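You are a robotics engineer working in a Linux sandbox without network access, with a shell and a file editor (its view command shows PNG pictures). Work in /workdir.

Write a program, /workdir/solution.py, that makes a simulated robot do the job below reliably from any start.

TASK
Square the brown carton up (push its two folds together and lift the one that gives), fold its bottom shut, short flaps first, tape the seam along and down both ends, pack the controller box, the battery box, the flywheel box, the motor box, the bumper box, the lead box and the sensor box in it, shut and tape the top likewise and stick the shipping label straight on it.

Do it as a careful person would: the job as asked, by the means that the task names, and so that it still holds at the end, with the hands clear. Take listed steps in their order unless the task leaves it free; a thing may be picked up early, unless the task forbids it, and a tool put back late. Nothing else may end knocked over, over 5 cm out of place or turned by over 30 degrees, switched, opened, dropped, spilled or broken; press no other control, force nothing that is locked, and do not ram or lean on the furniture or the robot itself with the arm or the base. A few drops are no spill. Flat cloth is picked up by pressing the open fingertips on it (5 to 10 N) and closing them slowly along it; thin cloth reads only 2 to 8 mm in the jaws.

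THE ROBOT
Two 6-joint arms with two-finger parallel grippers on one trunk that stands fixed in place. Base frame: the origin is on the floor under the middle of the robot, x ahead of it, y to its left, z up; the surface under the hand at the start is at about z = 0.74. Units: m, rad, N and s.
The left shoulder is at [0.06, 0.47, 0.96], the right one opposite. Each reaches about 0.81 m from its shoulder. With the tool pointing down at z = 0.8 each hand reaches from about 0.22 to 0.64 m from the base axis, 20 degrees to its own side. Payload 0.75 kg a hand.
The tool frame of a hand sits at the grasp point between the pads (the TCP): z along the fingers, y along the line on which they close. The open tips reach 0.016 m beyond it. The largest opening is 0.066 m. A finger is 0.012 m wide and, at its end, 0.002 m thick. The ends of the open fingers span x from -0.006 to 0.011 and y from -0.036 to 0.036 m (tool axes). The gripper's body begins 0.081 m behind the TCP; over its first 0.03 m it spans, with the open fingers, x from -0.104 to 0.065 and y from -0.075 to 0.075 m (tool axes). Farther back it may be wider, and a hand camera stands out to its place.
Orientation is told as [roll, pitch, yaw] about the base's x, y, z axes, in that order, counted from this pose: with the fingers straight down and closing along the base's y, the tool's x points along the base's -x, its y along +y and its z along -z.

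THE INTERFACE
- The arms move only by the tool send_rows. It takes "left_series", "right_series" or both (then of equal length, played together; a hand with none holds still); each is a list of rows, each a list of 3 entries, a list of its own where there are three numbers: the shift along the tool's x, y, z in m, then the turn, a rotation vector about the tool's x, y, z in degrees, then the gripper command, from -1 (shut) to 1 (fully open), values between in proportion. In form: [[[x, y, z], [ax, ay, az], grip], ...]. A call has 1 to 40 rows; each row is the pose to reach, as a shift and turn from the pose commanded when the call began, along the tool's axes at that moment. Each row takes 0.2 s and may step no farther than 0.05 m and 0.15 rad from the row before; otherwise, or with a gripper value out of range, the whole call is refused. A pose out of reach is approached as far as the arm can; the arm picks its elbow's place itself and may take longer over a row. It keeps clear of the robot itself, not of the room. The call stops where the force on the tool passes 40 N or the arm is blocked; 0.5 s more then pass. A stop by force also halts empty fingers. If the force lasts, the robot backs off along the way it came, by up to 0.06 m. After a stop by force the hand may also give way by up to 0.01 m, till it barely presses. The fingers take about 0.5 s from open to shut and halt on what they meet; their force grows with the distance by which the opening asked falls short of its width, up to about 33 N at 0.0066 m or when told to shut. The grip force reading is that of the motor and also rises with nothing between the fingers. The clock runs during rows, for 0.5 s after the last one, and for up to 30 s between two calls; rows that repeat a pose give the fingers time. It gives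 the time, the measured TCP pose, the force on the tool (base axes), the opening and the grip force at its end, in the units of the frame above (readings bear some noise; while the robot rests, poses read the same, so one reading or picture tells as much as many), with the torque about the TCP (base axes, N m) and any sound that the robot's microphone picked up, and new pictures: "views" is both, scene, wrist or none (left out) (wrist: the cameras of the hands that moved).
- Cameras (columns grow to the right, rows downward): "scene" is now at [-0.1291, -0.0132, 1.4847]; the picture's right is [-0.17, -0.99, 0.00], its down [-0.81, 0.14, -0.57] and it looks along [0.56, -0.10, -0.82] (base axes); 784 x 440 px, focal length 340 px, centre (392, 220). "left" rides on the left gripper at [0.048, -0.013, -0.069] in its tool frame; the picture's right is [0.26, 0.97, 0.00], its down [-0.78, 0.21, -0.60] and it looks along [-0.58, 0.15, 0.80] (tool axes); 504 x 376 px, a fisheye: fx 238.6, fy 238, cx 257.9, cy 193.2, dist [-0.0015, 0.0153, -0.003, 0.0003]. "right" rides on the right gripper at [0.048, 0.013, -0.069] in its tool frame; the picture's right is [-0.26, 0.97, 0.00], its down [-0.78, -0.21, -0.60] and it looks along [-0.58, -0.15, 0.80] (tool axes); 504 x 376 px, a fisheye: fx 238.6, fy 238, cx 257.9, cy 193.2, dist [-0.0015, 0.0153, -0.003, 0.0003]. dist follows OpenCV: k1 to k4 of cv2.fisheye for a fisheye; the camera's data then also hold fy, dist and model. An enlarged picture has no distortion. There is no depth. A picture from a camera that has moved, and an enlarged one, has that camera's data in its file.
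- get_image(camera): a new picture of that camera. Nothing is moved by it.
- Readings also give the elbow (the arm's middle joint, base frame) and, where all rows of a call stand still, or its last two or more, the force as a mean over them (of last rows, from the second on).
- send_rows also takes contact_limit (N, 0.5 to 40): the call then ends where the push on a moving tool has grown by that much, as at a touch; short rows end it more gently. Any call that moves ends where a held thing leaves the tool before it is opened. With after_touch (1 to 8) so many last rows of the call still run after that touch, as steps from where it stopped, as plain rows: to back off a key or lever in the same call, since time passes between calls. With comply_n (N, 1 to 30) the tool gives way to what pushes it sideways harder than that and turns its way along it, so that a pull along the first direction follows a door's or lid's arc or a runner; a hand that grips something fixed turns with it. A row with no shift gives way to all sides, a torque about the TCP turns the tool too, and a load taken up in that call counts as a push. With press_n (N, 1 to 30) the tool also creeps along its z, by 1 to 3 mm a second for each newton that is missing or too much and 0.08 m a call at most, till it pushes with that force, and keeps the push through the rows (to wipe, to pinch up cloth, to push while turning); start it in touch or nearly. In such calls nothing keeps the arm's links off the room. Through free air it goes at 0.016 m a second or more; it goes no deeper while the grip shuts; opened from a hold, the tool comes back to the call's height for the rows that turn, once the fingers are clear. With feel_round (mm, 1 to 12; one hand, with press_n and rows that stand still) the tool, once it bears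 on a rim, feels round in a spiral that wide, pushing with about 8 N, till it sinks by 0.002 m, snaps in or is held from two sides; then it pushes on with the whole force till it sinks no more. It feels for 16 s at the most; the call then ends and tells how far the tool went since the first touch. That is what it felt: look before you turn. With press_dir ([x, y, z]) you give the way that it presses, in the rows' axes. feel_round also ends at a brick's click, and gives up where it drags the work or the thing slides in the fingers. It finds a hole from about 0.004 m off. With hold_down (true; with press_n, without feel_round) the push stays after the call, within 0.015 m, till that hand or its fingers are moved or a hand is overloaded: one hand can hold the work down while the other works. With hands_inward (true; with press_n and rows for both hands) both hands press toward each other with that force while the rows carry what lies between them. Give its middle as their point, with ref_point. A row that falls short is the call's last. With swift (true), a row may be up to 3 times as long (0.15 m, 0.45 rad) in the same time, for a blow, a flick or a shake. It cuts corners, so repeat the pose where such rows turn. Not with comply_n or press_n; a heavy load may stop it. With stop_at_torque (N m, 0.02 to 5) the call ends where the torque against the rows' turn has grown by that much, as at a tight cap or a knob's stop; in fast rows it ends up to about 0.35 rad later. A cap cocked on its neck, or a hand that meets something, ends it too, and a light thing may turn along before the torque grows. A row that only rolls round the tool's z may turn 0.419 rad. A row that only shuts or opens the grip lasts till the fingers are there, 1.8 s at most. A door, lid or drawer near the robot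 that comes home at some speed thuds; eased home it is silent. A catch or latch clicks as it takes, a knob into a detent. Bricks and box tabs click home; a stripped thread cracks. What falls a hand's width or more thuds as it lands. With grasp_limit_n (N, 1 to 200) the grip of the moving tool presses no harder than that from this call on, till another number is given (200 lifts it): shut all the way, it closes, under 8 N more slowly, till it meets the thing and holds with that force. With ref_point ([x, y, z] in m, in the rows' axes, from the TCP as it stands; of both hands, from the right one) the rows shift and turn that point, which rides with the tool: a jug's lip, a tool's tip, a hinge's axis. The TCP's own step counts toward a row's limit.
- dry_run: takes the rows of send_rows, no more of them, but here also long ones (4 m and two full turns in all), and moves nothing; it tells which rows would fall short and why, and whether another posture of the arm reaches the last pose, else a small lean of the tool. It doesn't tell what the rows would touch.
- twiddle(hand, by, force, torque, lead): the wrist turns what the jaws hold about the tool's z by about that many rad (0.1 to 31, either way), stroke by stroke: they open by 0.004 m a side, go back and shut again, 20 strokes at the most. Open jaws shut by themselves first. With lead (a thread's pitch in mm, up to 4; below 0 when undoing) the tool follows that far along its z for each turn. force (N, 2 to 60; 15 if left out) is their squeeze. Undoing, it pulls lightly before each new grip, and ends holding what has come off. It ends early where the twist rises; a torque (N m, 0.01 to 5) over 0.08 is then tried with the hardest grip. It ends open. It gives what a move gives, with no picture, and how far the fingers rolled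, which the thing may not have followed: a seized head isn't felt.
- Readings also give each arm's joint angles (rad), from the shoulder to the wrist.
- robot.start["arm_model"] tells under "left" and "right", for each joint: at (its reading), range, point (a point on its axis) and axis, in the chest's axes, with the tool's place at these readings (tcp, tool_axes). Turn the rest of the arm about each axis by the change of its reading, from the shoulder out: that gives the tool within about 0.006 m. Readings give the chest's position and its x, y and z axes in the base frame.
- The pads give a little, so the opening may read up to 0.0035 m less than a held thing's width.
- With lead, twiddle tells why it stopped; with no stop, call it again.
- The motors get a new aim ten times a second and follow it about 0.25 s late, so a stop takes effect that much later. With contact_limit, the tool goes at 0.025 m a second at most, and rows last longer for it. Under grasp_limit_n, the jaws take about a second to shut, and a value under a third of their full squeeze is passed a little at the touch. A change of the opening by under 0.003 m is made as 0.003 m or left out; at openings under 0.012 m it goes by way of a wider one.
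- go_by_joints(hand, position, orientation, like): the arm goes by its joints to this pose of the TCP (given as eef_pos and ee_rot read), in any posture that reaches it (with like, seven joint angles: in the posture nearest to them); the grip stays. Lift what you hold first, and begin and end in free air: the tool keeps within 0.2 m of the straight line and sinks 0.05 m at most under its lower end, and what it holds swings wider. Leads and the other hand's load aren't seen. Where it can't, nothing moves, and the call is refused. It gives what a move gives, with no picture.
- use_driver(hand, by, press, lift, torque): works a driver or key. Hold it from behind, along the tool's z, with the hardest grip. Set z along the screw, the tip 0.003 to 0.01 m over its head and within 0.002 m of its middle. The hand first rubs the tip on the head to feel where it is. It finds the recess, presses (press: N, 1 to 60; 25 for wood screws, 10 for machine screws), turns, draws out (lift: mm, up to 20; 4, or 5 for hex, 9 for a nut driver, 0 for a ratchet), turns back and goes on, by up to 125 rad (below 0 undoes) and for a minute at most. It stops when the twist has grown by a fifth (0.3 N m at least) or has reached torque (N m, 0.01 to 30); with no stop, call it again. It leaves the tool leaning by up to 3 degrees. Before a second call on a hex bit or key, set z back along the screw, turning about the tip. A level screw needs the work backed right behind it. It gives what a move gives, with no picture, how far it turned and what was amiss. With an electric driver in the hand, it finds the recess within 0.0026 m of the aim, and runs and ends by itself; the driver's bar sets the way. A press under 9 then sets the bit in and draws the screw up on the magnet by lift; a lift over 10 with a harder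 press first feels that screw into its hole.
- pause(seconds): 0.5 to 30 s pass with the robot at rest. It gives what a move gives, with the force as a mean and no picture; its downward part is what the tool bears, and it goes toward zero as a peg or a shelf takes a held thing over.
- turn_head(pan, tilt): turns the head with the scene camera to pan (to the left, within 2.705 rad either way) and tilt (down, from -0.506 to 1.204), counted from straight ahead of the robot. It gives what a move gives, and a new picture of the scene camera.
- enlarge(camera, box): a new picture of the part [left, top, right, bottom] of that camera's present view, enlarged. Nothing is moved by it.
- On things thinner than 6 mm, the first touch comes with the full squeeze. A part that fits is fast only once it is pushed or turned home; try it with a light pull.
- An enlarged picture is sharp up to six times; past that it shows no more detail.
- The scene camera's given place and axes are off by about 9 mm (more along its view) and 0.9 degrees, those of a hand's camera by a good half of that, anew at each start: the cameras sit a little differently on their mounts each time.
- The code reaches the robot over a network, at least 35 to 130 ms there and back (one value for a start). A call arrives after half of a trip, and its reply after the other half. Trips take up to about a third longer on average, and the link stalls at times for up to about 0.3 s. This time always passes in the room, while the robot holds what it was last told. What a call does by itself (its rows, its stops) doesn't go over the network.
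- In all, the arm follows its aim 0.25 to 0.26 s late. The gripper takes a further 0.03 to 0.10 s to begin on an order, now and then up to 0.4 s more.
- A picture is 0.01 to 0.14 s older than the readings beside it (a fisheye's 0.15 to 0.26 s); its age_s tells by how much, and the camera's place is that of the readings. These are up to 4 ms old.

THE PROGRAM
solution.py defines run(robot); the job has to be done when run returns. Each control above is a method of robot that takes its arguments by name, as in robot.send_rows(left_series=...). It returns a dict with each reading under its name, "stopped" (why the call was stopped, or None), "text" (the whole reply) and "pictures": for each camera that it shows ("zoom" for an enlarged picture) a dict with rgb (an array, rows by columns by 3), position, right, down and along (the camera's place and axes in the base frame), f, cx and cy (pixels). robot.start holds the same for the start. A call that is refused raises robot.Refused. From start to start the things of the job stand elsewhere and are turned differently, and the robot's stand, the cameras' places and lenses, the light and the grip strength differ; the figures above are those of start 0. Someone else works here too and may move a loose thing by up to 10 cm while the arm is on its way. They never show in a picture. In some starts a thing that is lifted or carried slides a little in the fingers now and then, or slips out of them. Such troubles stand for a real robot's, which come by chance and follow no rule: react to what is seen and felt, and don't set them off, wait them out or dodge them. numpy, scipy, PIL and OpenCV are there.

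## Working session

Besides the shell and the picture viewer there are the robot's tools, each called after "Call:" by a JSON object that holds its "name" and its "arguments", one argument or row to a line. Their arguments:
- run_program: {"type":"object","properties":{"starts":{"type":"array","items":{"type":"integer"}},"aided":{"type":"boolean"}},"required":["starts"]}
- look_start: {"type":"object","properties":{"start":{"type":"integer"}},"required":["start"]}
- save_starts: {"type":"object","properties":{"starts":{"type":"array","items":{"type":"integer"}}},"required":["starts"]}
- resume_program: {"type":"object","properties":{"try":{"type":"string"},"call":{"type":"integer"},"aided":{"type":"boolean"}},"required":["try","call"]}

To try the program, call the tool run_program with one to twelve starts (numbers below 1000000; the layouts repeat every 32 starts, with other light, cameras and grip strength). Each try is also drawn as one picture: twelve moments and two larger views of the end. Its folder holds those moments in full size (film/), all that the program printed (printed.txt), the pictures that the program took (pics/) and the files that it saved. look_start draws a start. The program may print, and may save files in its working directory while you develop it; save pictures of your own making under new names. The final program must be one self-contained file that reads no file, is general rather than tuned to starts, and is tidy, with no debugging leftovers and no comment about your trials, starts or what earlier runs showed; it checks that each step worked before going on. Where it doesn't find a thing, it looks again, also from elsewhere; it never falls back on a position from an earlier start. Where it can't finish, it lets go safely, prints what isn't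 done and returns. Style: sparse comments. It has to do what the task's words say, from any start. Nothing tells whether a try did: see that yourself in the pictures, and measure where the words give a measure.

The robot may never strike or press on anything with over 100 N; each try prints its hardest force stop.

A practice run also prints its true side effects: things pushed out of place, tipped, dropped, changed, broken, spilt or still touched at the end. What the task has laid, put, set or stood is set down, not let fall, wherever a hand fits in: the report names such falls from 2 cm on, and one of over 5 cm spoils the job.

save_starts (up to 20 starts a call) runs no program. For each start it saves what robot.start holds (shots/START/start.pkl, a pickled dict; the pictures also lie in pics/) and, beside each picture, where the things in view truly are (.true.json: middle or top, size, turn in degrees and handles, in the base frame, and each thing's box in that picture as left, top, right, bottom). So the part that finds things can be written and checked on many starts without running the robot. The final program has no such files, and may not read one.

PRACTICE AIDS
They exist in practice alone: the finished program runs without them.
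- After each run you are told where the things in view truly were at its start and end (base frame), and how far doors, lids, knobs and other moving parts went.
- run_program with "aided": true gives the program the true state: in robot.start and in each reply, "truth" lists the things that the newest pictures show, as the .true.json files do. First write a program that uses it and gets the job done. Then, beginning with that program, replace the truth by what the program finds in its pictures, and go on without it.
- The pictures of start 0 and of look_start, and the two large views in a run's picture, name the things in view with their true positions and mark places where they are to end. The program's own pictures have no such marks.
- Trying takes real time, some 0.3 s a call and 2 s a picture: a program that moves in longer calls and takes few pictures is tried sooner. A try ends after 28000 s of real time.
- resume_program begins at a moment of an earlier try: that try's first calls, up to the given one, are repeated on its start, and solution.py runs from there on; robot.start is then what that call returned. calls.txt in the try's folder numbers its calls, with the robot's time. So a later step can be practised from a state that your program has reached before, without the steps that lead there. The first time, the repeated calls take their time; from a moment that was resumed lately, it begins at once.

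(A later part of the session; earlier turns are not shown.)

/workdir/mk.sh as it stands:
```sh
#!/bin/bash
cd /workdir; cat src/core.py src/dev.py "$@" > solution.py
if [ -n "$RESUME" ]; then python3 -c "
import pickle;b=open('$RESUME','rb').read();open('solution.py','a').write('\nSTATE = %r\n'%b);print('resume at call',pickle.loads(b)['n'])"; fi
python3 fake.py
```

```bash
cd /workdir && cat src/dev.py && cat tools.py && cat fake.py && ls exp runs shots
```

```text
# ---- dev helpers
import json, pickle
np.set_printoptions(precision=3, suppress=True, linewidth=170)
def log(*a):
    with open("log.txt", "a") as f: print(*a, file=f)
CAL0 = {"left": (rad([0.6,0.7,-0.6,-3.4,-0.9,-1.4]), vec(-0.009,-0.005,0)), "right": (rad([0.5,-0.1,0.2,-0.7,-0.7,-2.6]), vec(0,-0.001,0.002))}
STATE = None
class Counter:
    def __init__(self, robot, n=0): self.r, self.n, self.start, self.Refused = robot, n, robot.start, robot.Refused
    def __getattr__(self, name):
        f = getattr(self.r, name)
        def call(**k):
            self.n += 1
            r = f(**k)
            for line in r.get("text", "").split("\n"):
                if line.strip() and "allow a turn" not in line and "stops so far" not in line and not line.startswith(("t:", "left_", "right_", "chest", "head", "truth")) and "png" not in line and name not in ("enlarge", "get_image"): log(f"   #{self.n} {name}: {line[:400]}")
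            return r
        return call
def rig0(robot):
    g = Rig(Counter(robot))
    for h in HANDS: g.arm[h].offset, g.arm[h].base = CAL0[h]
    if STATE:
        st = pickle.loads(STATE); g.robot.n = st["n"]; g.last = st["last"]; g.mem = st["mem"]
        for h in HANDS: g.arm[h].__dict__.update(st[h])
    else: g.mem = {}
    return g
def ck(g, name):
    st = {h: g.arm[h].__dict__ for h in HANDS}; st.update(n=g.robot.n, last={k: v for k, v in g.last.items() if k != "pictures"}, mem=g.mem)
    pickle.dump(st, open(f"{name}.pkl", "wb")); log("CK", name, g.robot.n)
def rep(g, tag, *hands):
    for h in hands or HANDS:
        p, R = g.pose(h); a = g.aim(h)
        log(f"{tag} t={g.last['t']:.0f} {h[0]} p{p} e{((p-a[0])*1000).round(0)} r{np.degrees(logm(R@a[1].T)).round(0)} F{g.force(h)} w{g.width(h)*1000:.1f}", g.last["stopped"] or "")
def tr(r, key="carton"):
    out = []
    for t in r.get("truth", []):
        if key in t["name"]:
            n = t["name"].replace("brown carton ", "").replace(" flap", "").replace("bottom", "b").replace("top", "t")
            if "now" in t: out.append(f"{n}={t['now']:.0f}")
            elif "inside" not in n: out.append(f"{n}:{t.get('top', t.get('centre'))} y{t.get('yaw')} t{t.get('tilt')}")
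    log("   T", "; ".join(sorted(out)))
def snap(g, P=(0.4, -0.05, 0.85), w=150, key="carton"):
    if not hasattr(g, "sc"): g.sc = g.robot.get_image(camera="scene")["pictures"]["scene"]
    u = project(g.sc, np.array(P)); hh = int(w * 0.56)
    x = int(np.clip(u[0], w, 784 - w)); y = int(np.clip(u[1], hh, 440 - hh))
    r = g.robot.enlarge(camera="scene", box=[x - w, y - hh, x + w, y + hh]); tr(r, key); return r
def goto(g, **poses):
    Q = {}
    for h, pose in poses.items():
        S = [q for q in g.arm[h].solutions(pose) if margin(q) > 0.01]
        if not S: raise Failed(f"no ik {h} {pose[0]} {g.arm[h].solutions(pose)}")
        Q[h] = min(S, key=lambda q: np.abs(q - g.arm[h].want).sum())
    return g.swing(**Q)
def tipat(p, R, *grip): return (p - TIP * R[:, 2], R, *grip)
def plan(g, h, poses):
    best = (-9, None); A = g.arm[h]
    for q in A.solutions(poses[0]):
        Q = [q]
        for p in poses[1:]:
            q = A.solve(p, Q[-1])
            if q is None: return -9, None
            Q.append(q)
        m = min(margin(q) for q in Q)
        if m > best[0]: best = (m, Q)
    return best
PHI = rad(36)
GT = frame(vec(np.sin(PHI), 0, -np.cos(PHI)), x=-EX)
GP = vec(0.04, 0, -0.012) - 0.010 * GT[:, 2]
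ROLLER = vec(0.229, -0.037, 0)
def gunpose(roller, t, psi):
    ug = -(t * np.cos(psi) + EZ * np.sin(psi)); wg = np.cross(EZ, t)
    G = np.column_stack([ug, np.cross(wg, ug), wg])
    return roller + G @ (GP - ROLLER), G @ GT
def heard(g):
    s = g.last["text"]
    for line in s.split("\n"):
        if any(k in line.lower() for k in ("sound", "heard", "micro")): log("   HEARD", line[:200])
def cam(g, h, box=None):
    return g.robot.enlarge(camera=h, box=box) if box else g.robot.get_image(camera=h)
HALF = vec(0.124, 0.089, 0.0505)
def carry_paths(g, a, b, turn, axis, off, line, pitch, lift, squeeze=0.009, n=18):
    """a, b: (centre, K); axis: world unit vector at the start pointing from the left hand to the right; off, line: world at the start"""
    half = abs(a[1].T @ axis) @ HALF
    rest = logm(b[1] @ (expm(axis * turn) @ a[1]).T)
    out = {}
    for h in HANDS:
        best = (-9,)
        for flip in (1, -1):
            def at(t, gap, up=0.0):
                s = np.clip((t - 0.12) / 0.76, 0, 1)
                Q = expm(rest * s) @ expm(axis * turn * s)
                c = a[0] + (b[0] - a[0]) * s + EZ * (lift * min(1, t / 0.2, (1 - t) / 0.2) + up)
                y = Q @ line; inward = -SIDE[h] * (Q @ axis)
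                side = Q @ np.cross(axis, line)
                k = pitch[0] + (pitch[1] - pitch[0]) * s
                z = inward * np.cos(k) - side * np.sin(k)
                return tipat(c + Q @ off - inward * (half + gap), frame(z, y=flip * y))
            P = [at(0, 0.035, 0.06), at(0, 0.03), at(0, 0.005)] + [at(t, -squeeze) for t in np.linspace(0, 1, n)] + [at(1, 0.02), at(1, 0.035, 0.06)]
            m, Q = plan(g, h, P)
            if Q is None: continue
            low = min(min((p + R @ vec(x, y, -0.09))[2] for x, y in ((-0.115, 0), (0.065, 0), (0, 0.075), (0, -0.075))) for p, R in P) - TABLE
            score = min(m, 0.3) + 3 * min(low, 0.07) + 0.2 * min(np.abs(np.array(Q)[:, 4]).min(), 0.4)
            log(h, flip, round(m, 2), round(low, 3), np.abs(np.array(Q)[:, 4]).min().round(2))
            if score > best[0]: best = (score, P, Q)
        if len(best) < 2: raise Failed("no carry " + h)
        out[h] = best
    return out
def carry(g, *args, **k):
    o = carry_paths(g, *args, **k); P = {h: o[h][1] for h in HANDS}
    g.hold(left=1, right=1)
    g.swing(**{h: o[h][2][0] for h in HANDS})
    g.move(**{h: P[h][1:3] for h in HANDS}); rep(g, "near")
    g.move(**{h: P[h][3] for h in HANDS}, shift=0.004); rep(g, "grip"); snap(g)
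    g.move(**{h: P[h][4:12] for h in HANDS}, shift=0.015); rep(g, "mid"); snap(g)
    g.move(**{h: P[h][12:-2] for h in HANDS}, shift=0.012); rep(g, "end"); snap(g)
    g.move(**{h: P[h][-2:] for h in HANDS}, shift=0.008); snap(g)
def parts(g):
    for t in g.last["truth"]:
        if "carton" in t["name"]: log("   ", {k: v for k, v in t.items() if k in ("name", "centre", "top", "yaw", "tilt", "now", "axis", "pivot")})
def dirs(deg): return vec(np.cos(rad(deg)), np.sin(rad(deg)), 0)
def T(g, n): return [t for t in g.last["truth"] if t["name"] == "brown carton " + n][0]
def dense(P, shift=0.02, turn=0.1):
    out = [P[0][:2]]
    for a, b in zip(P, P[1:]):
        n = max(1, int(np.ceil(max(norm(a[0] - b[0]) / shift, norm(logm(a[1].T @ b[1])) / turn))))
        out += [blend(a, b, k / n) for k in range(1, n + 1)]
    return out
def enter(g, **paths):
    Q = {}
    for h, P in paths.items():
        m, qs = plan(g, h, dense(P))
        log("plan", h, round(m, 2), None if qs is None else (np.array(qs).min(0), np.array(qs).max(0)))
        if m < 0: raise Failed(f"no path {h} {m}")
        Q[h] = qs[0]
    return g.swing(**Q)
def tapes(g):
    for t in g.last.get("truth", []):
        if "tape" in t["name"]: log("   ", {k: v for k, v in t.items() if k != "box"})
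EYE = {h: (vec(0.048, 0.013 * SIDE[h], -0.069), frame(vec(-0.58, -0.15 * SIDE[h], 0.80), x=vec(-0.26 * SIDE[h], 0.97, 0))) for h in HANDS}
def lookat(g, h, target, eye):
    best = (-9,)
    for a in range(0, 360, 20):
        z = unit(target - eye); C = frame(z, x=EZ + 0.01 * EX) @ rot_z(rad(a)); R = C @ EYE[h][1].T; p = eye - R @ EYE[h][0]
        for q in g.arm[h].solutions((p, R)):
            low = min((p + R @ vec(*k))[2] for k in ((-0.115, 0, -0.1), (0, 0.075, -0.09), (0, -0.075, -0.09), (0, 0, 0.016)))
            s = min(margin(q), 0.3) + min(abs(q[4]), 0.4) - 0.05 * np.abs(q - g.arm[h].want).sum() + 3 * min(low - 0.82, 0)
            if margin(q) > 0.03 and q[4] > 0.2 and s > best[0]: best = (s, q)
    if len(best) < 2: raise Failed("no look")
    g.swing(**{h: best[1]}); g.hold(2, **{h: g.arm[h].grip})
def roller(g):
    p, R = g.pose("right"); G = R @ GT.T
    return p + G @ (ROLLER - GP)
def true_roller(g, t):
    k = [k for k in g.last.get("truth", []) if "tape gun" in k["name"]]
    if not k: return vec(0, 0, 0), 0
    o, m = np.array(k[0]["handles"][0]), np.array(k[0]["centre"]); d = m - o
    psi = np.arctan2(-d[2], -d @ t) + np.arctan2(0.0175, 0.0935)
    ug = -(t * np.cos(psi) + EZ * np.sin(psi)); vg = np.cross(np.cross(EZ, t), ug)
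    return m + 0.1355 * ug - 0.0545 * vg, np.degrees(psi)
def stroker(g, c, t):
    def at(s, z, psi): return gunpose(c + s * t + (z + 0.004) * EZ, t, rad(psi))
    def go(*L, shift=0.003):
        for k in L:
            g.move(right=at(*k), shift=shift, turn=0.03); r = roller(g) - c; tr_, ps = true_roller(g, t); tr_ = tr_ - c
            log(k, f"s{r @ t:.3f} z{r[2] - 0.004:.3f} true s{tr_ @ t:.3f} z{tr_[2]:.3f} w{tr_ @ np.cross(EZ, t):.3f} psi{ps:.0f} {[(k_['yaw'], k_['tilt']) for k_ in g.last.get('truth', []) if 'tape gun' in k_['name']]} F{g.force('right') @ t:.1f} {g.force('right')[2]:.1f} w{g.width('right') * 1000:.1f}")
    return at, go
def swivel(g, qb, pt, n=24):
    """wrist joints straight to qb, the tool point pt going straight"""
    A = g.arm["right"]; qa = A.want.copy(); where = lambda q: (lambda p, R: p + R @ pt)(*A.pose(q))
    Q = []
    for k in np.arange(1, n + 1) / n:
        q = qa + (qb - qa) * k; goal = where(qa) * (1 - k) + where(qb) * k
        q[:3] = least_squares(lambda x: where(np.r_[x, q[3:]]) - goal, q[:3]).x; Q.append(q)
    log("swivel", np.degrees(Q[n // 2]).round(0), "tilt", [round(np.degrees(np.arcsin((A.pose(q)[1] @ GT.T)[2, 2]))) for q in Q[::4]])
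    return g.play({"right": [(q, A.grip) for q in Q]})
import json
exec(open('/workdir/src/core.py').read()); exec(open('/workdir/src/dev.py').read())
from PIL import Image
def load(f):
    d=json.load(open(f.replace('.png','.json')))
    for k in ('position','right','down','along'): d[k]=np.array(d[k])
    d['rgb']=np.array(Image.open(f).convert('RGB')); return d
def plane(pic,o,a,b,A,B,s,grid=0.02,gain=1.0):
    """picture of the plane o + u a + v b; u to the right in A, v upward in B"""
    us=np.arange(A[0],A[1],s); vs=np.arange(B[1],B[0],-s)
    V,U=np.meshgrid(vs,us,indexing='ij'); uv=project(pic,o+U[...,None]*a+V[...,None]*b).astype(np.float32)
    im=np.clip(cv2.remap(pic['rgb'],uv[...,0]-.5,uv[...,1]-.5,cv2.INTER_CUBIC)*gain,0,255).astype(np.uint8)
    for v in np.arange(np.ceil(B[0]/grid)*grid,B[1],grid):
        r=int(round((B[1]-v)/s)); im[r:r+1,::6]=(0,255,255); cv2.putText(im,f'{v:.2f}',(0,r),0,0.35,(0,255,255))
    for u in np.arange(np.ceil(A[0]/grid)*grid,A[1],grid):
        c=int(round((u-A[0])/s)); im[::6,c:c+1]=(0,255,255); cv2.putText(im,f'{u:.2f}',(c,10),0,0.3,(0,255,255))
    return im
def ortho(pic,z,x0,x1,y0,y1,s): return plane(pic,vec(0,0,z),-EY,EX,(-y1,-y0),(x0,x1),s)
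# offline check of solution.py: perfect tracking, no physics
import pickle, sys, copy, os, traceback, json, glob
import numpy as np
os.makedirs('/tmp/fake',exist_ok=True); os.chdir('/tmp/fake')
if os.path.exists('log.txt'): os.remove('log.txt')
S={}; exec(open('/workdir/solution.py').read(),S)
class R:
    class Refused(Exception): pass
    def __init__(s,n):
        s.start=pickle.load(open(f'/workdir/shots/{n}/start.pkl','rb'))
        d=json.load(open(f'/workdir/shots/{n}/pics/000_scene.true.json')); s.start['truth']=d if isinstance(d,list) else d['things']
        s.now=copy.copy(s.start); s.now['stopped']=None; s.now['text']=''; s.n=0
        if S.get('STATE'): s.now=pickle.loads(S['STATE'])['last']
    def send_rows(s,**k):
        s.now=copy.copy(s.now); s.n+=1
        for h in ('left','right'):
            if h+'_series' not in k: continue
            J=np.array(s.now[h+'_joint angles'],float); q=J[[0,1,3,4,5,6]]; p0,R0=S['fk'](h,q)[:2]; A=S['Arm'](h,q)
            for sh,tu,g in k[h+'_series']:
                q2=A.solve((p0+R0@np.array(sh),R0@S['expm'](np.radians(tu))),q)
                if q2 is None or S['margin'](q2)<-1e-3: print('FAKE: out of reach',h,s.n)
                else: q=q2
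            J[[0,1,3,4,5,6]]=q; s.now[h+'_joint angles']=J.tolist(); s.now[h+'_grip_width']=0.033*(g+1); n=len(k[h+'_series'])
        s.now['t']+=0.2*n+0.6
        return s.now
    def __getattr__(s,name):
        def f(**k):
            r=copy.copy(s.now); r['pictures']=dict(s.start['pictures']); r['pictures']['zoom']=r['pictures']['scene']; return r
        return f
r=R(int(sys.argv[1]) if len(sys.argv)>1 else 0)
try: S['run'](r); print('fake ok',r.n,'calls',round(r.now['t']),'s')
except Exception: print('\n'.join(traceback.format_exc().split('\n')[-9:]))
exp:
e1.py
e10.py
e11.py
e12.py
e13.py
e14.py
e15.py
e16.py
e16b.py
e17.py
e18.py
e19.py
e2.py
e20.py
e21.py
e22.py
e23.py
e24.py
e25.py
e26.py
e27.py
e28.py
e29.py
e3.py
e30.py
e31.py
e32.py
e33.py
e4.py
e5.py
e6.py
e7.py
e8.py
e9.py

runs:
002_start0
003_start0
004_start0
005_start0
006_start0
006_start3
006_start7
007_start0
008_start0
009_start0
010_start0
011_start0
012_start0
013_start0
014_start0
015_start0
016_start0
017_start0
018_start0
019_start0
020_start0
021_start0
022_start0
023_start0
024_start0
025_start0
026_start0
027_start0
028_start0
029_start0
030_start0
031_start0
032_start0
033_start0
034_start0
035_start0
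036_start0
037_start0
038_start0
039_start0
040_start0
041_start0
042_start0
043_start0
044_start0
045_start0
046_start0
047_start0
048_start0
049_start0
050_start0
051_start0
052_start0
053_start0
054_start0

shots:
0
1
10
108
109
11
110
111
12
13
14
15
2
3
32
33
34
35
36
37
38
39
4
5
6
7
72
73
74
75
8
9
```

```bash
cd /workdir && for n in 13 14 16 21 29; do echo "#### e$n"; cat exp/e$n.py; done
```

```text
#### e13
def T(g, n): return [t for t in g.last["truth"] if t["name"] == "brown carton " + n][0]
def run(robot):
    g = rig0(robot); robot = g.robot
    g.last = robot.turn_head(pan=0, tilt=0.85)
    a = rad(-94.4); u = vec(np.cos(a), np.sin(a), 0); v = vec(-u[1], u[0], 0)
    o = vec(0.402, -0.029, TABLE) - 0.12 * u
    def tool(h, lean): return frame(-EZ * np.cos(rad(lean)) - SIDE[h] * u * np.sin(rad(lean)), x=-u)
    L, R = tool("left", 27), tool("right", -10)
    g.hold(left=-1, right=-1)
    goto(g, left=tipat(o - 0.014 * u + 0.05 * EZ, L), right=tipat(o + 0.428 * u + 0.05 * EZ, R))
    g.move(left=tipat(o - 0.014 * u + 0.007 * EZ, L), right=tipat(o + 0.428 * u + 0.007 * EZ, R), shift=0.01); g.settle(*HANDS)
    def go(d, tl):
        e = u * np.cos(rad(tl)) + EZ * np.sin(rad(tl))
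        return g.move(left=tipat(o + (d * 0.5 - 0.004) * u, L), right=tipat(o + (0.42 - d * 0.5) * e + 0.002 * EZ, R), shift=0.004)
    tip = lambda h: g.pose(h)[0] + TIP * g.pose(h)[1][:, 2]
    go(-0.012, 0); go(0.008, 0); go(0.012, 3)
    for d in np.arange(0.018, 0.07, 0.006):
        go(d, 3); al = T(g, "left wall")["now"]
        if al > 6: break
    def poses(al, squeeze, down):
        A = o + u * np.interp(al, [10, 90], [0.012, 0.13]); e = u * np.cos(rad(al)) + EZ * np.sin(rad(al))
        C = A + 0.244 * u + 0.17 * e + 0.008 * EZ
        lp = A + 0.003 * EZ + u * (squeeze / 2 - 0.006)
        R = tool("right", np.interp(al, [30, 90, 115, 150], [-10, -27, -27, -10]))
        rp = C + R @ vec(-0.011, 0, 0.014) - squeeze / 2 * u - down * unit(e + EZ)
        return tipat(lp, tool("left", np.interp(al, [35, 90], [27, 50]))), tipat(rp, R)
    for als in ([25, 30, 40, 50], [60, 70], [80, 90]):
        P = [poses(al, np.interp(al, [25, 60], [0.016, 0.008]), np.interp(al, [70, 90], [0, 0.006])) for al in als]
        g.move(left=[p[0] for p in P], right=[p[1] for p in P], shift=0.008); rep(g, f"a{als[-1]}"); snap(g)
    g.move(right=poses(97, 0.004, 0.012)[1], shift=0.005); rep(g, "pre"); snap(g)
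    lp, lR = g.aim("left")
    g.move(left=(lp - 0.03 * u + 0.002 * EZ, lR), shift=0.005); g.move(left=[(lp - 0.05 * u + 0.04 * EZ, lR), (lp - 0.16 * u + 0.16 * EZ, lR)]); rep(g, "leftoff", "right"); snap(g)
    ck(g, "a90")
    for als in ([100, 110, 120], [130, 140], [150, 160, 168]):
        g.move(right=[poses(al, 0, np.interp(al, [130, 160], [0.012, 0.004]))[1] for al in als], shift=0.008); rep(g, f"a{als[-1]}", "right"); snap(g)
    g.move(right=[poses(al, 0, 0.0)[1] for al in range(160, 79, -10)], shift=0.01); rep(g, "back", "right"); snap(g)
    p, R = g.aim("right"); g.move(right=(p + 0.05 * u + 0.05 * EZ, R)); snap(g)
    g.last = robot.pause(seconds=20); tr(g.last)
    ck(g, "square")
#### e14
def run(robot):
    g = rig0(robot); robot = g.robot
    a = rad(-94.4); u = vec(np.cos(a), np.sin(a), 0); v = vec(-u[1], u[0], 0)
    o = vec(0.402, -0.029, TABLE) - 0.12 * u
    def tool(h, lean): return frame(-EZ * np.cos(rad(lean)) - SIDE[h] * u * np.sin(rad(lean)), x=-u)
    lp, lR = g.aim("left"); g.move(left=(lp + 0.12 * EZ - 0.05 * u, lR))
    def pose(al, down, back):
        A = o + u * (0.13 + back); e = u * np.cos(rad(al)) + EZ * np.sin(rad(al))
        C = A + 0.244 * u + 0.17 * e + 0.008 * EZ
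        R = tool("right", np.interp(al, [90, 110, 140, 160], [-27, -42, -42, -25]))
        return tipat(C + R @ vec(-0.011, 0, 0.014) - down * EZ, R)
    def rel(top):
        out = []
        for al in range(top, 59, -10):
            g.move(right=pose(al, 0.004 if al > 90 else 0, 0.0), shift=0.01); out.append((al, [t["now"] for t in g.last["truth"] if t["name"].endswith("right wall")][0]))
        log(out)
    snap(g); g.last = robot.pause(seconds=20); tr(g.last); rel(90)
    g.move(right=[pose(al, np.interp(al, [80, 100], [0, 0.012]), 0) for al in range(70, 121, 10)], shift=0.008); tr(g.last)
    g.last = robot.pause(seconds=10); tr(g.last); rel(110); snap(g)
#### e16
def run(robot):
    g = rig0(robot); robot = g.robot
    p, R = g.aim("right"); g.move(right=(p + 0.12 * EZ + vec(0, -0.04, 0), R))
    u = dirs(-97); v = np.cross(EZ, u)
    c0 = vec(0.403, -0.082, 0.829); c1 = vec(0.33, -0.07, 0.8765)
    def hand(h, c, turn, back, k, grip):
        Q = expm(-u * rad(turn))
        z = v * np.cos(rad(k)) - EZ * np.sin(rad(k))
        return (c + Q @ (SIDE[h] * 0.122 * u - (0.112 + back) * v + (0.048 + 0.3 * back) * EZ), frame(z, y=-u), grip)
    def both(*a, **k): return {h: hand(h, *a, **k) for h in HANDS}
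    def leg(L): return [both(c0 + (c1 - c0) * vec(1, 1, 0) * t / 90 + EZ * dz, t, 0, 15 + t * 75 / 90, -1) for t, dz in L]
    S = [[both(c0 + 0.08 * EZ, 0, 0.075, 35, 0.6), both(c0, 0, 0.055, 18, 0.6), both(c0, 0, 0, 15, 0.6)],
         leg([(0, 0.03), (10, 0.06), (20, 0.08)]), leg([(t, 0.095) for t in (30, 40, 50, 60)]), leg([(70, 0.09), (80, 0.08), (90, 0.07)]), leg([(90, 0.047)]), [both(c1, 90, 0.045, 80, 0.3)]]
    g.hold(left=0.6, right=0.6)
    enter(g, **{h: [p[h] for s in S for p in s] for h in HANDS})
    for i, s in enumerate(S):
        g.move(**{h: [p[h] for p in s] for h in HANDS}, shift=0.012)
        if i in (0, 4): g.settle(*HANDS)
        if i == 0: g.hold(3, left=-1, right=-1)
        if i == 4: g.hold(3, left=0.3, right=0.3)
        rep(g, f"s{i}"); snap(g)
    parts(g); ck(g, "stood")
#### e21
def run(robot):
    g = rig0(robot); robot = g.robot
    u = dirs(-97.5); c = vec(0.390, -0.078, 0.923)
    def hand(h, th, r=0.062, out=0.0):
        o = SIDE[h] * u; th_ = rad(th)
        e = EZ * np.cos(th_) - o * np.sin(th_); n = o * np.cos(th_) + EZ * np.sin(th_)
        lean = rad(np.interp(th, [0, 60, 90, 135], [50, 35, 25, 15]))
        return tipat(c + 0.120 * o + r * e + (0.005 + out) * n, frame(-EZ * np.cos(lean) - o * np.sin(lean), x=-o), -1)
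    def both(L, **k): return {h: [hand(h, t, **k) for t in L] for h in HANDS}
    g.move(**both([60]))
    for top, wait in ((148, 0), (148, 10), (148, 30), (148, 60)):
        g.move(**both(list(range(70, 141, 10)) + [top]), shift=0.008); rep(g, "top"); snap(g)
        for _ in range(wait // 10): g.last = robot.pause(seconds=10)
        tr(g.last)
        g.move(**both(range(140, 50, -10)), shift=0.008); snap(g)
        g.last = robot.pause(seconds=10); tr(g.last)
    g.move(**both([30], r=0.12, out=0.03)); ck(g, "short")
#### e29
def yaw(g):
    c0, c1, a0, a1 = vec(0.391, -0.077, 0.9905), vec(0.39, -0.12, 0.9905), 83, 140
    def pinch(t, up=0.0, grip=-1):
        a = a0 + (a1 - a0) * t; c = c0 + (c1 - c0) * t
        lean = rad(20 * (1 - t))
        return (c + 0.088 * dirs(a + 90) + up * EZ, frame(-EZ * np.cos(lean) + dirs(a) * np.sin(lean), y=dirs(a + 90)), grip)
    lp, lR = g.aim("left"); g.move(left=(lp + vec(-0.05, 0.12, 0.03), lR))
    rp, rR = g.aim("right"); g.move(right=(rp + vec(0, 0, 0.04), rR, 0.3))
    P = [pinch(0, 0.05, 0.3), pinch(0, 0, 0.3)]; Q = [pinch(t, 0.002) for t in np.linspace(0, 1, 13)]
    enter(g, right=P + Q); g.move(right=P[1], shift=0.01); g.settle("right"); g.hold(3, right=-1); rep(g, "pinch", "right")
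    g.move(right=Q, shift=0.008, turn=0.04); rep(g, "end", "right")
    g.hold(3, right=0.3); g.move(right=pinch(1, 0.07, 0.3)); tr(g.last); ck(g, "yawed")
def run(robot):
    g = rig0(robot); robot = g.robot; yaw(g)
    t = dirs(140); w = dirs(230); c = vec(0.39, -0.12, 0.927)
    def hand(h, th, r=0.062, out=0.0):
        o = SIDE[h] * w; th_ = rad(th)
        e = EZ * np.cos(th_) - o * np.sin(th_); n = o * np.cos(th_) + EZ * np.sin(th_)
        lean = rad(np.interp(th, [0, 90], [55, 48] if h == "left" else [50, 35]))
        frm = dirs(np.interp(th, [0, 90], [85, 100])) if h == "left" else o
        return tipat(c + 0.0865 * o + r * e + (0.005 + out) * n + t * (0.07 if h == "left" else 0.02), frame(-EZ * np.cos(lean) - frm * np.sin(lean), x=frm), -1 if h == "left" else 0.3)
    def both(L, **k): return {h: [hand(h, t, **k) for t in L] for h in HANDS}
    def hold(up, s=0.07):
        o = dirs(125); lean = rad(45)
        return tipat(c + s * t + (0.004 + up) * EZ, frame(-EZ * np.cos(lean) - o * np.sin(lean), x=o), 1)
    g.hold(left=-1)
    enter(g, **{h: [hand(h, 0, r=0.14, out=0.04)] + [hand(h, t) for t in range(0, 100, 10)] + ([hold(0)] if h == "left" else []) for h in HANDS})
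    g.move(**both([0], out=0.025)); g.settle(*HANDS); snap(g)
    g.move(**both(range(0, 61, 10)), shift=0.008); rep(g, "60"); snap(g)
    if g.last["stopped"]: return
    g.move(**both([70, 80, 90, 100]), shift=0.008); rep(g, "100"); snap(g)
    g.last = robot.pause(seconds=8)
    g.move(left=[hand("left", 85), hold(0.010)], shift=0.008); snap(g)
    g.move(left=hold(-0.016), shift=0.004); rep(g, "hold"); snap(g)
    g.move(right=[hand("right", 80), hand("right", 45, r=0.12, out=0.03)]); rep(g, "off"); snap(g)
    G = rot_z(rad(-13)); o = vec(0.367, -0.428, 0.769)
    R = G @ GT; p = o + G @ GP
    g.hold(right=1); goto(g, right=(p + 0.2 * EZ, R))
    g.move(right=(p + 0.04 * EZ, R)); g.settle("right")
    g.move(right=(p, R), shift=0.01); g.settle("right")
    g.hold(3, right=-1)
    g.move(right=(p + 0.27 * EZ, R), shift=0.02); rep(g, "gun"); snap(g, key="tape"); ck(g, "gun")
    A = c - 0.124 * t
    enter(g, right=[gunpose(A - 0.05 * t + 0.0 * EZ, t, rad(135)), gunpose(A - 0.012 * t - 0.05 * EZ, t, rad(140)), gunpose(A + 0.02 * EZ, t, rad(120)), gunpose(c + 0.1 * t + 0.02 * EZ, t, rad(110))])
    g.settle("right"); rep(g, "ready"); snap(g, w=200, key="tape"); parts(g); ck(g, "ready")
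```

```bash
cd /workdir && for n in 30 31 32 33; do echo "#### e$n"; cat exp/e$n.py; done; echo "#### an2"; cat an2.py; echo "#### an3"; cat an3.py; echo "### an8"; cat an8.py; cat exp/e4.py
```

```text
#### e30
def run(robot):
    g = rig0(robot); robot = g.robot
    t = dirs(143); c = vec(0.405, -0.125, 0.931)
    def look(s): snap(g, c + s * t, 70, "brown carton wall")
    lp, lR = g.aim("left"); g.move(left=(lp - 0.025 * EZ, lR), shift=0.004); rep(g, "press", "left"); tr(g.last)
    at, go = stroker(g, c, t)
    go((-0.165, -0.055, 135), (-0.14, -0.055, 137), shift=0.005)
    go((-0.125, -0.055, 137), (-0.112, -0.055, 137)); rep(g, "wall"); tr(g.last)
    go(*[(-0.112, z, 137) for z in (-0.04, -0.025, -0.01)]); rep(g, "wall"); tr(g.last); look(-0.12)
    go((-0.115, 0.008, 132), (-0.105, 0.012, 125), (-0.09, 0.004, 115), (-0.05, 0.002, 110), (-0.02, 0.002, 110)); look(-0.08); ck(g, "mid")
    g.move(left=[(lp + 0.05 * EZ, lR), (lp + 0.12 * EZ + vec(-0.03, 0.25, 0), lR)]); tr(g.last)
    go((0.02, 0.002, 110), (0.06, 0.002, 110), (0.1, 0.002, 110), (0.115, 0.002, 110)); look(0); ck(g, "top")
    go((0.13, 0.05, 110), (0.15, 0.13, 110), shift=0.01); look(0); tr(g.last); ck(g, "strip1")
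#### e31
def run(robot):
    g = rig0(robot); robot = g.robot
    t = dirs(143); c = vec(0.405, -0.125, 0.931); w = dirs(233)
    def look(s): snap(g, c + s * t, 70, "brown carton wall")
    g.arm["right"].trim[:] = 0
    at, go = stroker(g, c, t)
    go((-0.11, 0.03, 110), shift=0.01); go((-0.11, 0.002, 110), (-0.07, 0.002, 105), (-0.03, 0.002, 100)); look(-0.05)
    def side(up):
        o = dirs(80); lean = rad(45)
        return tipat(c + 0.0 * t - 0.062 * w + up * EZ, frame(-EZ * np.cos(lean) - o * np.sin(lean), x=o), -1)
    lp, lR = g.pose("left"); g.move(left=[(lp + 0.02 * EZ, lR), side(0.02), side(0)], shift=0.01); g.move(left=side(-0.04), shift=0.004); rep(g, "side", "left")
    go((-0.03, 0.045, 95)); A = g.arm["right"]
    qb = A.solutions(at(-0.03, 0.045, 55))[0]; log(np.degrees(A.want).round(0), np.degrees(qb).round(0))
    ck(g, "before")
    swivel(g, qb, GT.T @ (ROLLER - GP)); rep(g, "swivelled", "right"); look(0)
    go((-0.04, 0.002, 55), (0.0, 0.002, 50), (0.05, 0.002, 45), (0.10, 0.002, 38), (0.118, 0.002, 35)); look(0.08); ck(g, "end")
    go((0.135, 0.002, 33), (0.142, -0.008, 30), (0.138, -0.018, 26), (0.125, -0.018, 22)); look(0.12)
    go((0.112, -0.018, 20), (0.10, -0.018, 20), (0.10, -0.035, 20), (0.10, -0.05, 20), (0.10, -0.06, 20)); look(0.12); tr(g.last); ck(g, "down")
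    go((0.16, -0.05, 30), (0.17, 0.02, 35), (0.17, 0.10, 35), shift=0.01); look(0.12)
#### e32
def run(robot):
    g = rig0(robot); robot = g.robot
    t = dirs(143); c = vec(0.405, -0.125, 0.931)
    at, go = stroker(g, c, t)
    go((0.16, -0.05, 30), (0.17, 0.02, 35), (0.17, 0.12, 45), shift=0.015)
    lp, lR = g.pose("left"); g.move(left=[(lp + 0.05 * EZ, lR), (lp + vec(0, 0.25, 0.12), lR)])
    G = rot_z(rad(-13)); o = vec(0.367, -0.428, 0.769); R = G @ GT; p = o + G @ GP
    go((0.05, 0.12, 50), shift=0.02)
    goto(g, right=(p + 0.3 * EZ, R)); g.move(right=(p + 0.04 * EZ, R)); g.settle("right"); rep(g, "over", "right"); snap(g, o, key="tape")
    g.move(right=(p - 0.002 * EZ, R), shift=0.005); rep(g, "down", "right"); g.hold(3, right=1); g.move(right=(p + 0.25 * EZ, R)); snap(g, o, key="tape"); ck(g, "gunback")
    flip(g, vec(0.405, -0.125, 0), 143, vec(0.375, -0.03, 0), 122)
def flip(g, c0, a0, c1, a1):
    mid, am = vec(0.39, -0.05, 0), 112
    def hand(h, c, a, z, turn, k, gap, sgn, way):
        t = dirs(a); Q = expm(t * rad(turn) * way); inward = SIDE[h] * t
        y = Q @ np.cross(EZ, t); up = Q @ EZ
        return tipat(c + z * EZ - inward * (0.124 + gap), frame(inward * np.cos(rad(k)) - up * np.sin(rad(k)), y=sgn * y), 1)
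    def path(h, sgn, way):
        H = lambda *a: hand(h, *a, sgn, way); sq = -0.014
        return [[H(c0, a0, 0.96, 0, 45, 0.05)], [H(c0, a0, 0.845, 0, 38, 0.025)], [H(c0, a0, 0.845, 0, 38, sq)],
                [H(c0, a0, 0.88, 0, 38, sq), H(c0, a0, 0.92, 0, 38, sq)] + [H(c0 + (mid - c0) * k, a0 + (am - a0) * k, 0.92, 0, 38, sq) for k in (0.25, 0.5, 0.75, 1)],
                [H(mid, am, 0.92, a, 38 * np.cos(rad(a)), sq) for a in range(10, 91, 10)], [H(mid, am, 0.92, a, 38 * np.cos(rad(a)), sq) for a in range(100, 181, 10)],
                [H(mid + (c1 - mid) * k, am + (a1 - am) * k, 0.92 - 0.07 * k, 180, -38, sq) for k in (0.5, 1)], [H(c1, a1, 0.82, 180, -38, sq)], [H(c1, a1, 0.825, 180, -38, 0.03), H(c1, a1, 0.96, 180, -45, 0.06)]]
    best = {}
    for way in (1, -1):
        for h in HANDS:
            for sgn in (1, -1):
                m, Q = plan(g, h, dense([p for s in path(h, sgn, way) for p in s]))
                if Q is not None: log(way, h, sgn, round(m, 2), np.degrees(np.array(Q).min(0)).round(0), np.degrees(np.array(Q).max(0)).round(0))
                if m > best.get((way, h), (-9,))[0]: best[way, h] = (m, sgn)
    way = max((1, -1), key=lambda w: min(best[w, h][0] for h in HANDS))
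    S = {h: path(h, best[way, h][1], way) for h in HANDS}
    g.hold(left=1, right=1); enter(g, **{h: [p for s in S[h] for p in s] for h in HANDS})
    for i in range(1, 9):
        g.move(**{h: S[h][i] for h in HANDS}, shift=0.005 if i in (2, 7) else 0.015, turn=0.06)
        if i == 1: g.settle(*HANDS)
        rep(g, f"s{i}"); snap(g, key="carton inside" if i < 8 else "carton")
    parts(g); ck(g, "upright")
#### e33
def run(robot):
    g = rig0(robot); D = []
    def rec():
        for h in HANDS: D.append((h, g.joints(h), g.arm[h].sent.copy(), np.r_[g.last[h + "_force"], g.last[h + "_ft_torque"]]))
    def anchor():
        for h in HANDS:
            q = g.arm[h].sent; p, R = fk(h, q)[:2]
            g.last = g.robot.go_by_joints(hand=h, position=p.tolist(), orientation=Rotation.from_matrix(R @ DOWN).as_euler("xyz").tolist(), like=np.insert(q, 2, 0).tolist())
    g.hold(left=-1, right=-1); anchor(); rng = np.random.default_rng(0); rec()
    for (pl, pr, lean, d) in (((0.45, 0.47), (0.45, -0.57), 40, 90), ((0.62, 0.5), (0.62, -0.58), 0, 0), ((0.6, 0.5), (0.6, -0.58), 45, 70)):
        def pose(h, z, e=np.zeros(3), r=np.zeros(3)):
            o = dirs(d * SIDE[h]); p = pl if h == "left" else pr
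            return tipat(vec(*p, z) + e, expm(r) @ frame(-EZ * np.cos(rad(lean)) + o * np.sin(rad(lean)), x=-o), -1)
        goto(g, **{h: pose(h, 0.88 if d else 0.8)[:2] for h in HANDS}); rec()
        for z in (0.78, 0.75, 0.74, 0.735, 0.73):
            g.move(**{h: pose(h, z) for h in HANDS}, shift=0.005); rec()
        for k in range(6):
            e, r = rng.uniform(-1, 1, 3) * vec(0.006, 0.006, 0.002), rng.uniform(-1, 1, 3) * 0.03
            g.move(**{h: pose(h, 0.734, e, r) for h in HANDS}, shift=0.005); rec()
        for z in (0.74, 0.76, 0.88 if d else 0.8):
            g.move(**{h: pose(h, z) for h in HANDS}, shift=0.01); rec()
    pickle.dump(D, open("stiff.dat", "wb"))
#### an2
from an1 import *
def model(c,u,v):
    P=[];Q=[];N=[]
    o=c-0.205*u
    top=lambda a: 0.748+0.035*a if a<0.17 else 0.754
    low=lambda a: 0.740 if a<0.24 else 0.740+0.035*(a-0.24)
    for sg in (1,-1):
        for a in np.linspace(0.015,0.395,60):
            if abs(a-0.17)<0.01 or abs(a-0.24)<0.01: continue
            P.append(o+u*a+v*sg*(0.1327 if a<0.17 else 0.1365)+V(0,0,top(a))); Q.append(o+u*a+v*sg*(0.1365 if a<0.24 else 0.1327)+V(0,0,low(a))); N.append(v*sg)
    for a,sg in ((0.0,-1),(0.41,1)):
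        for b in np.linspace(-0.125,0.125,40):
            if abs(abs(b)-0.049)<0.01: continue
            e=a-sg*(0.004 if abs(b)>0.05 else 0)
            P.append(o+u*e+v*b+V(0,0,top(a))); Q.append(o+u*e+v*b+V(0,0,low(a))); N.append(u*sg)
    return np.array(P),np.array(Q),np.array(N)
def fit(pic,P,Q,N,x=None,rngs=(30,20,10,5,3,3)):
    B,L=brown(pic['rgb']); Bs=gaussian_filter(B,0.8)
    x=np.zeros(6) if x is None else x
    Tn=np.cross(N,V(0,0,1))
    for rng in rngs:
        p=moved(pic,x); a=project(p,P); b=project(p,Q); t=project(p,P+Tn*0.002)-a
        n=np.stack([t[:,1],-t[:,0]],1); n/=np.linalg.norm(n,axis=1)[:,None]; n*=np.sign(((project(p,P+N*0.002)-a)*n).sum(1))[:,None]
        sel=((b-a)*n).sum(1)>0; X=np.where(sel[:,None],Q,P); a=np.where(sel[:,None],b,a)
        s=np.arange(-rng-5,rng+5.01,0.25); uv=a[:,None]+n[:,None]*s[None,:,None]-0.5
        pb=map_coordinates(Bs,[uv[...,1],uv[...,0]],order=1,cval=np.nan); pl=map_coordinates(L,[uv[...,1],uv[...,0]],order=1,cval=0)
        k=16; g=pb[:,:-2*k]-pb[:,2*k:]; ok=(pl[:,2*k:]>1.05*pl[:,:-2*k])&(pl[:,:-2*k]>45)&(g>0.3)&(g<0.9)
        d=np.where(ok,pb[:,k-3:-k-3]-pb[:,k+3:-k+3 ],-1); d=np.nan_to_num(d,nan=-1)
        j=d.argmax(1); good=(d.max(1)>0.08)&(j>0)&(j<d.shape[1]-1)
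        tgt=(a+n*s[j+k][:,None])[good]; X=X[good]; n=n[good]
        f=lambda y: np.r_[((project(moved(pic,y),X)-tgt)*n).sum(1), y[:3]/0.1,y[3:]/0.03]
        r=least_squares(f,x,loss='soft_l1' if rng>5 else 'cauchy',f_scale=max(rng/10,0.4),x_scale=0.01); x=r.x
    cov=np.linalg.inv(r.jac.T@r.jac)*0.3**2
    return x,np.sqrt(np.diag(cov)),good.sum(),np.median(abs(r.fun)),X,n,tgt
if __name__=='__main__':
  for s in (0,3,7):
    D=pickle.load(open(f'runs/006_start{s}/data.pkl','rb'))
    _,_,c,u,v=outline(D['truth']); M=model(c,u,v)
    out=[]
    for sh in D['shots']:
        h=sh['h']; pic=sh['r']['pictures'][h]
        x,sd,n,res,X,nn,tgt=fit(pic,*M)
        R=fk(h,sh['q1'])[1]; tcp=fk(h,sh['q1'])[0]
        dp=pic['position']+x[3:]+rv(x[:3])@(tcp-pic['position'])-tcp
        out.append((h,sh['q1'],sh['qc'],sh['qa'],{k:v for k,v in pic.items() if k!='rgb'},x,sd,n,res,X,nn,tgt))
        if s==3 and len(out)%2: print(h[0],sh['q1'].round(1),'rot tool',np.degrees(R.T@x[:3]).round(1),'dTCP',(dp*1000).round(0),'sd',np.degrees(sd[:3]).max().round(1),n,res.round(2))
    pickle.dump(out,open(f'/tmp/cal{s}.pkl','wb'))
#### an3
from an2 import *
def grav(h,q):
    # gravity torque shape per joint (unit masses)
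    def U(q):
        p,R,e,w=fk(h,q); return 9.81*(0.8*(0.6*e[2])+0.9*(e[2]+w[2])/2+0.8*(w+0.08*R[:,2]-0.015*R[:,0])[2])
    return np.array([-(U(q+1e-4*d)-U(q-1e-4*d))/2e-4 for d in np.eye(6)])
def predict(h,q,pic,par,G,dirn):
    dq=par[:6]+par[15:21]*G+par[21:27]*np.tanh(G/0.1)+par[27:33]*dirn
    p0,R0_=fk(h,q)[:2]; p,R=fk(h,q+dq)[:2]; p=p+par[6:9]
    c=R0_.T@(pic['position']-p0)
    Rr=R@rv(par[9:12])@R0_.T
    return np.r_[logm(Rr),p+R@(c+par[12:15])-pic['position']]
def solve(h,data,sig):
    idx=np.nonzero(sig)[0]
    def f(y):
        par=np.zeros(33); par[idx]=y*sig[idx]
        return np.concatenate([((project(moved(d['pic'],predict(h,d['q'],d['pic'],par,d['G'],d['dir'])),d['X'])-d['tgt'])*d['n']).sum(1)*0.3 for d in data]+[y])
    r=least_squares(f,np.zeros(len(idx)),loss='soft_l1',f_scale=0.5)
    par=np.zeros(33); par[idx]=r.x*sig[idx]; return par,np.sqrt(np.mean(r.fun[:-len(idx)]**2))/0.3
S0=np.r_[[0.05]*6,[0.005]*3,[0.01]*3,[0.005]*3,np.zeros(18)]
if __name__=='__main__':
  ALL={}
  for s in (0,3,7):
    D=pickle.load(open(f'runs/006_start{s}/data.pkl','rb')); O=pickle.load(open(f'/tmp/cal{s}.pkl','rb'))
    _,_,c,u,v=outline(D['truth']); M=model(c,u,v)
    for h in ('left','right'):
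        data=[dict(q=o[1],qc=o[2],qa=o[3],pic=sh['r']['pictures'][h],x=o[5],X=o[9],n=o[10],tgt=o[11],G=grav(h,o[1]),dir=np.sign(o[2]-o[3])) for o,sh in zip(O,D['shots']) if o[0]==h]
        par,e=solve(h,[d for d in data if np.linalg.norm(d['x'][:3])<0.13 and np.linalg.norm(d['x'][3:])<0.02],S0)
        for d in data:
            x0=predict(h,d['q'],d['pic'],par,d['G'],d['dir'])
            d['x'],d['sd'],n,d['res'],d['X'],d['n'],d['tgt']=fit(d['pic'],*M,x0,rngs=(8,5,3,3))
        ALL[s,h]=data
        for name,ex in (('off',{}),('flex',{15:0.01}),('play',{21:0.01}),('dir',{27:0.01}),('all',{15:.01,21:.01,27:.01})):
            S=S0.copy()
            for k,v_ in ex.items(): S[k:k+6]=v_
            par,e=solve(h,data,S)
            print(s,h[0],name,round(e,2),*( ['dq',np.degrees(par[:6]).round(1),'base',(par[6:9]*1000).round(0),'mnt',np.degrees(par[9:12]).round(1),(par[12:15]*1000).round(0)] if name in('off','all') else []),*([np.degrees(par[k:k+6]).round(2) for k in ex] if name=='all' else []))
  pickle.dump(ALL,open('/tmp/all.pkl','wb'))
### an8
exec(open('tools.py').read())
import glob
def things(n):
    T={}
    for f in glob.glob(f'shots/{n}/pics/*.true.json'):
        d=json.load(open(f)); d=d if isinstance(d,list) else d['things']
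        for t in d: T[t['name']]=t
    return T
if __name__=='__main__':
  for n in range(16):
    T=things(n); out=[]
    for k,t in T.items():
        if not k.endswith('box'): continue
        c=np.array(t['centre']); L,W,H=t['size']; res=[]
        for h in HANDS:
            best=None
            for lean in (0,10,20,30,40,50,60):
                for a in ([0,180] if max(L,W)>.058 else [0,90,180,270]):
                    d=dirs(t['yaw']+a+(0 if L>=W else 90)); z=-EZ*np.cos(rad(lean))+d*np.sin(rad(lean))
                    w=vec(c[0],c[1],TABLE+H)+0.03*EZ-0.1997*z-shoulder(h)
                    if 0.22<norm(w)<0.59 and best is None: best=lean
            res.append('--' if best is None else f'{best:2d}')
        out.append(f"{k[:3]}({c[0]:.2f},{c[1]:+.2f}) {res[0]}/{res[1]}")
    print(n,' '.join(sorted(out)))
import pickle
def run(robot):
    b = Bot(robot); rng = np.random.default_rng(1)
    T = {t["name"]: t for t in robot.start["truth"]}
    t = T["brown carton inside"]; a = np.radians(t["yaw"]); u = V(np.cos(a), np.sin(a), 0); v = V(-u[1], u[0], 0)
    C = V(*t["top"][:2], 0.75) + 0.085 * u + 0.045 * v
    home = V(-0.3, -0.36, 1.9, 0, 1.4, 0)
    for h in ("left", "right"):
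        p, Q = fk(h, home)[:2]
        e = Rot.from_matrix(Q @ R0).as_euler("xyz")
        b.last = robot.go_by_joints(hand=h, position=p.tolist(), orientation=e.tolist(), like=[home[0], home[1], 0, *home[2:]]); b.cmd[h] = (p, Q); b.report(h)
    r = robot.turn_head(pan=0, tilt=0.9); sc = r["pictures"]["scene"]
    D = dict(truth=T, scene=sc, zoom=zoom(robot, sc, C, 110)["pictures"]["zoom"], shots=[])
    for h in ("left", "right"):
        al = V(-0.58, 0.15 if h=="left" else -0.15, 0.80); dn = V(-0.78, 0.21 if h=="left" else -0.21, -0.6); Cm = frame(al, dn)
        k = 0
        while k < 24:
            d = unit(V(rng.uniform(-0.3, 1.0), rng.uniform(-0.3, 1.3) * SIDE[h], -1))
            Q = frame(d, V(1, 0.01, 0.02)) @ Rz(rng.uniform(0, 6.28)) @ Cm.T
            p = C + rng.normal(0, 0.03, 3) - d * rng.uniform(0.25, 0.42) - Q @ V(0.048, -0.013 if h=="left" else 0.013, -0.069)
            S = ik(h, p, Q)
            if not S or margin(S[0]) < 0.1 or S[0][4] < 0.3 or p[2] < 0.9 or abs(S[0][3]) > 1.9: continue
            qa = near_ik(h, *b.cmd[h], joints(b.last, h))
            if min(x[0][2] for x in jpath(h, qa, S[0], 1, 20)) < 0.89: continue
            jmove(b, **{h: S[0]}); q1 = joints(b.last, h)
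            robot.pause(seconds=0.5); r = robot.get_image(camera=h)
            D["shots"].append(dict(h=h, qa=qa, qc=S[0], q1=q1, q=joints(r, h) if h + "_joint angles" in r else None, r={k: v for k, v in r.items() if k != "truth"}))
            k += 1
        jmove(b, **{h: home})
    pickle.dump(D, open("data.pkl", "wb"))
```

View /workdir/start0/pics/000_scene.png

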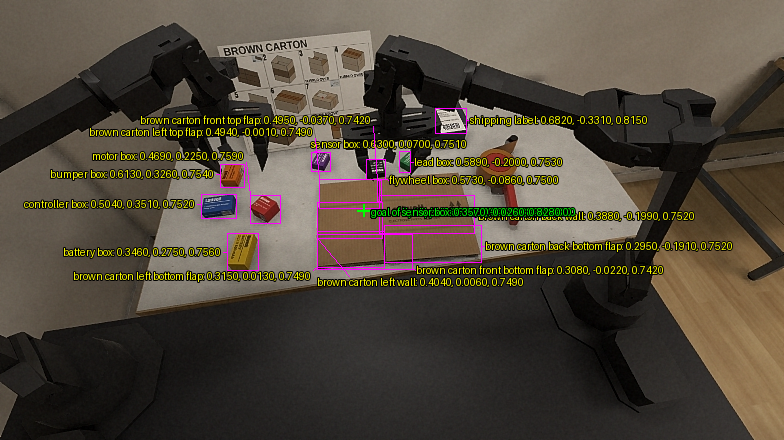

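```bash
cd /workdir && RESUME=runs/051_start0/down.pkl ./mk.sh exp/e32.py; cat /tmp/fake/log.txt | grep -E "^(1|-1|plan)" | cut -c1-200
```

```text
resume at call 229
FAKE: out of reach right 13
FAKE: out of reach right 13
  File "/workdir/fake.py", line 31, in <module>
    try: S['run'](r); print('fake ok',r.n,'calls',round(r.now['t']),'s')
         ~~~~~~~~^^^
  File "<string>", line 460, in run
  File "<string>", line 480, in flip
  File "<string>", line 480, in <lambda>
  File "<string>", line 480, in <genexpr>
KeyError: (1, 'right')

1 left 1 0.63 [  35.  -12.   96.  -90.  -69. -108.] [ 76.  33. 140.  45.  39.  80.]
1 left -1 -0.87 [  35.  -12.   96.   90.  -37. -108.] [ 76.  33. 140. 225.  71.  80.]
-1 left 1 -0.87 [  35.  -12.   96.   90.  -37. -222.] [ 76.  33. 140. 225.  71. 119.]
-1 left -1 -0.82 [  35.  -12.   96.  -90.  -69. -222.] [ 76.  33. 140.  45.  39. 119.]
```

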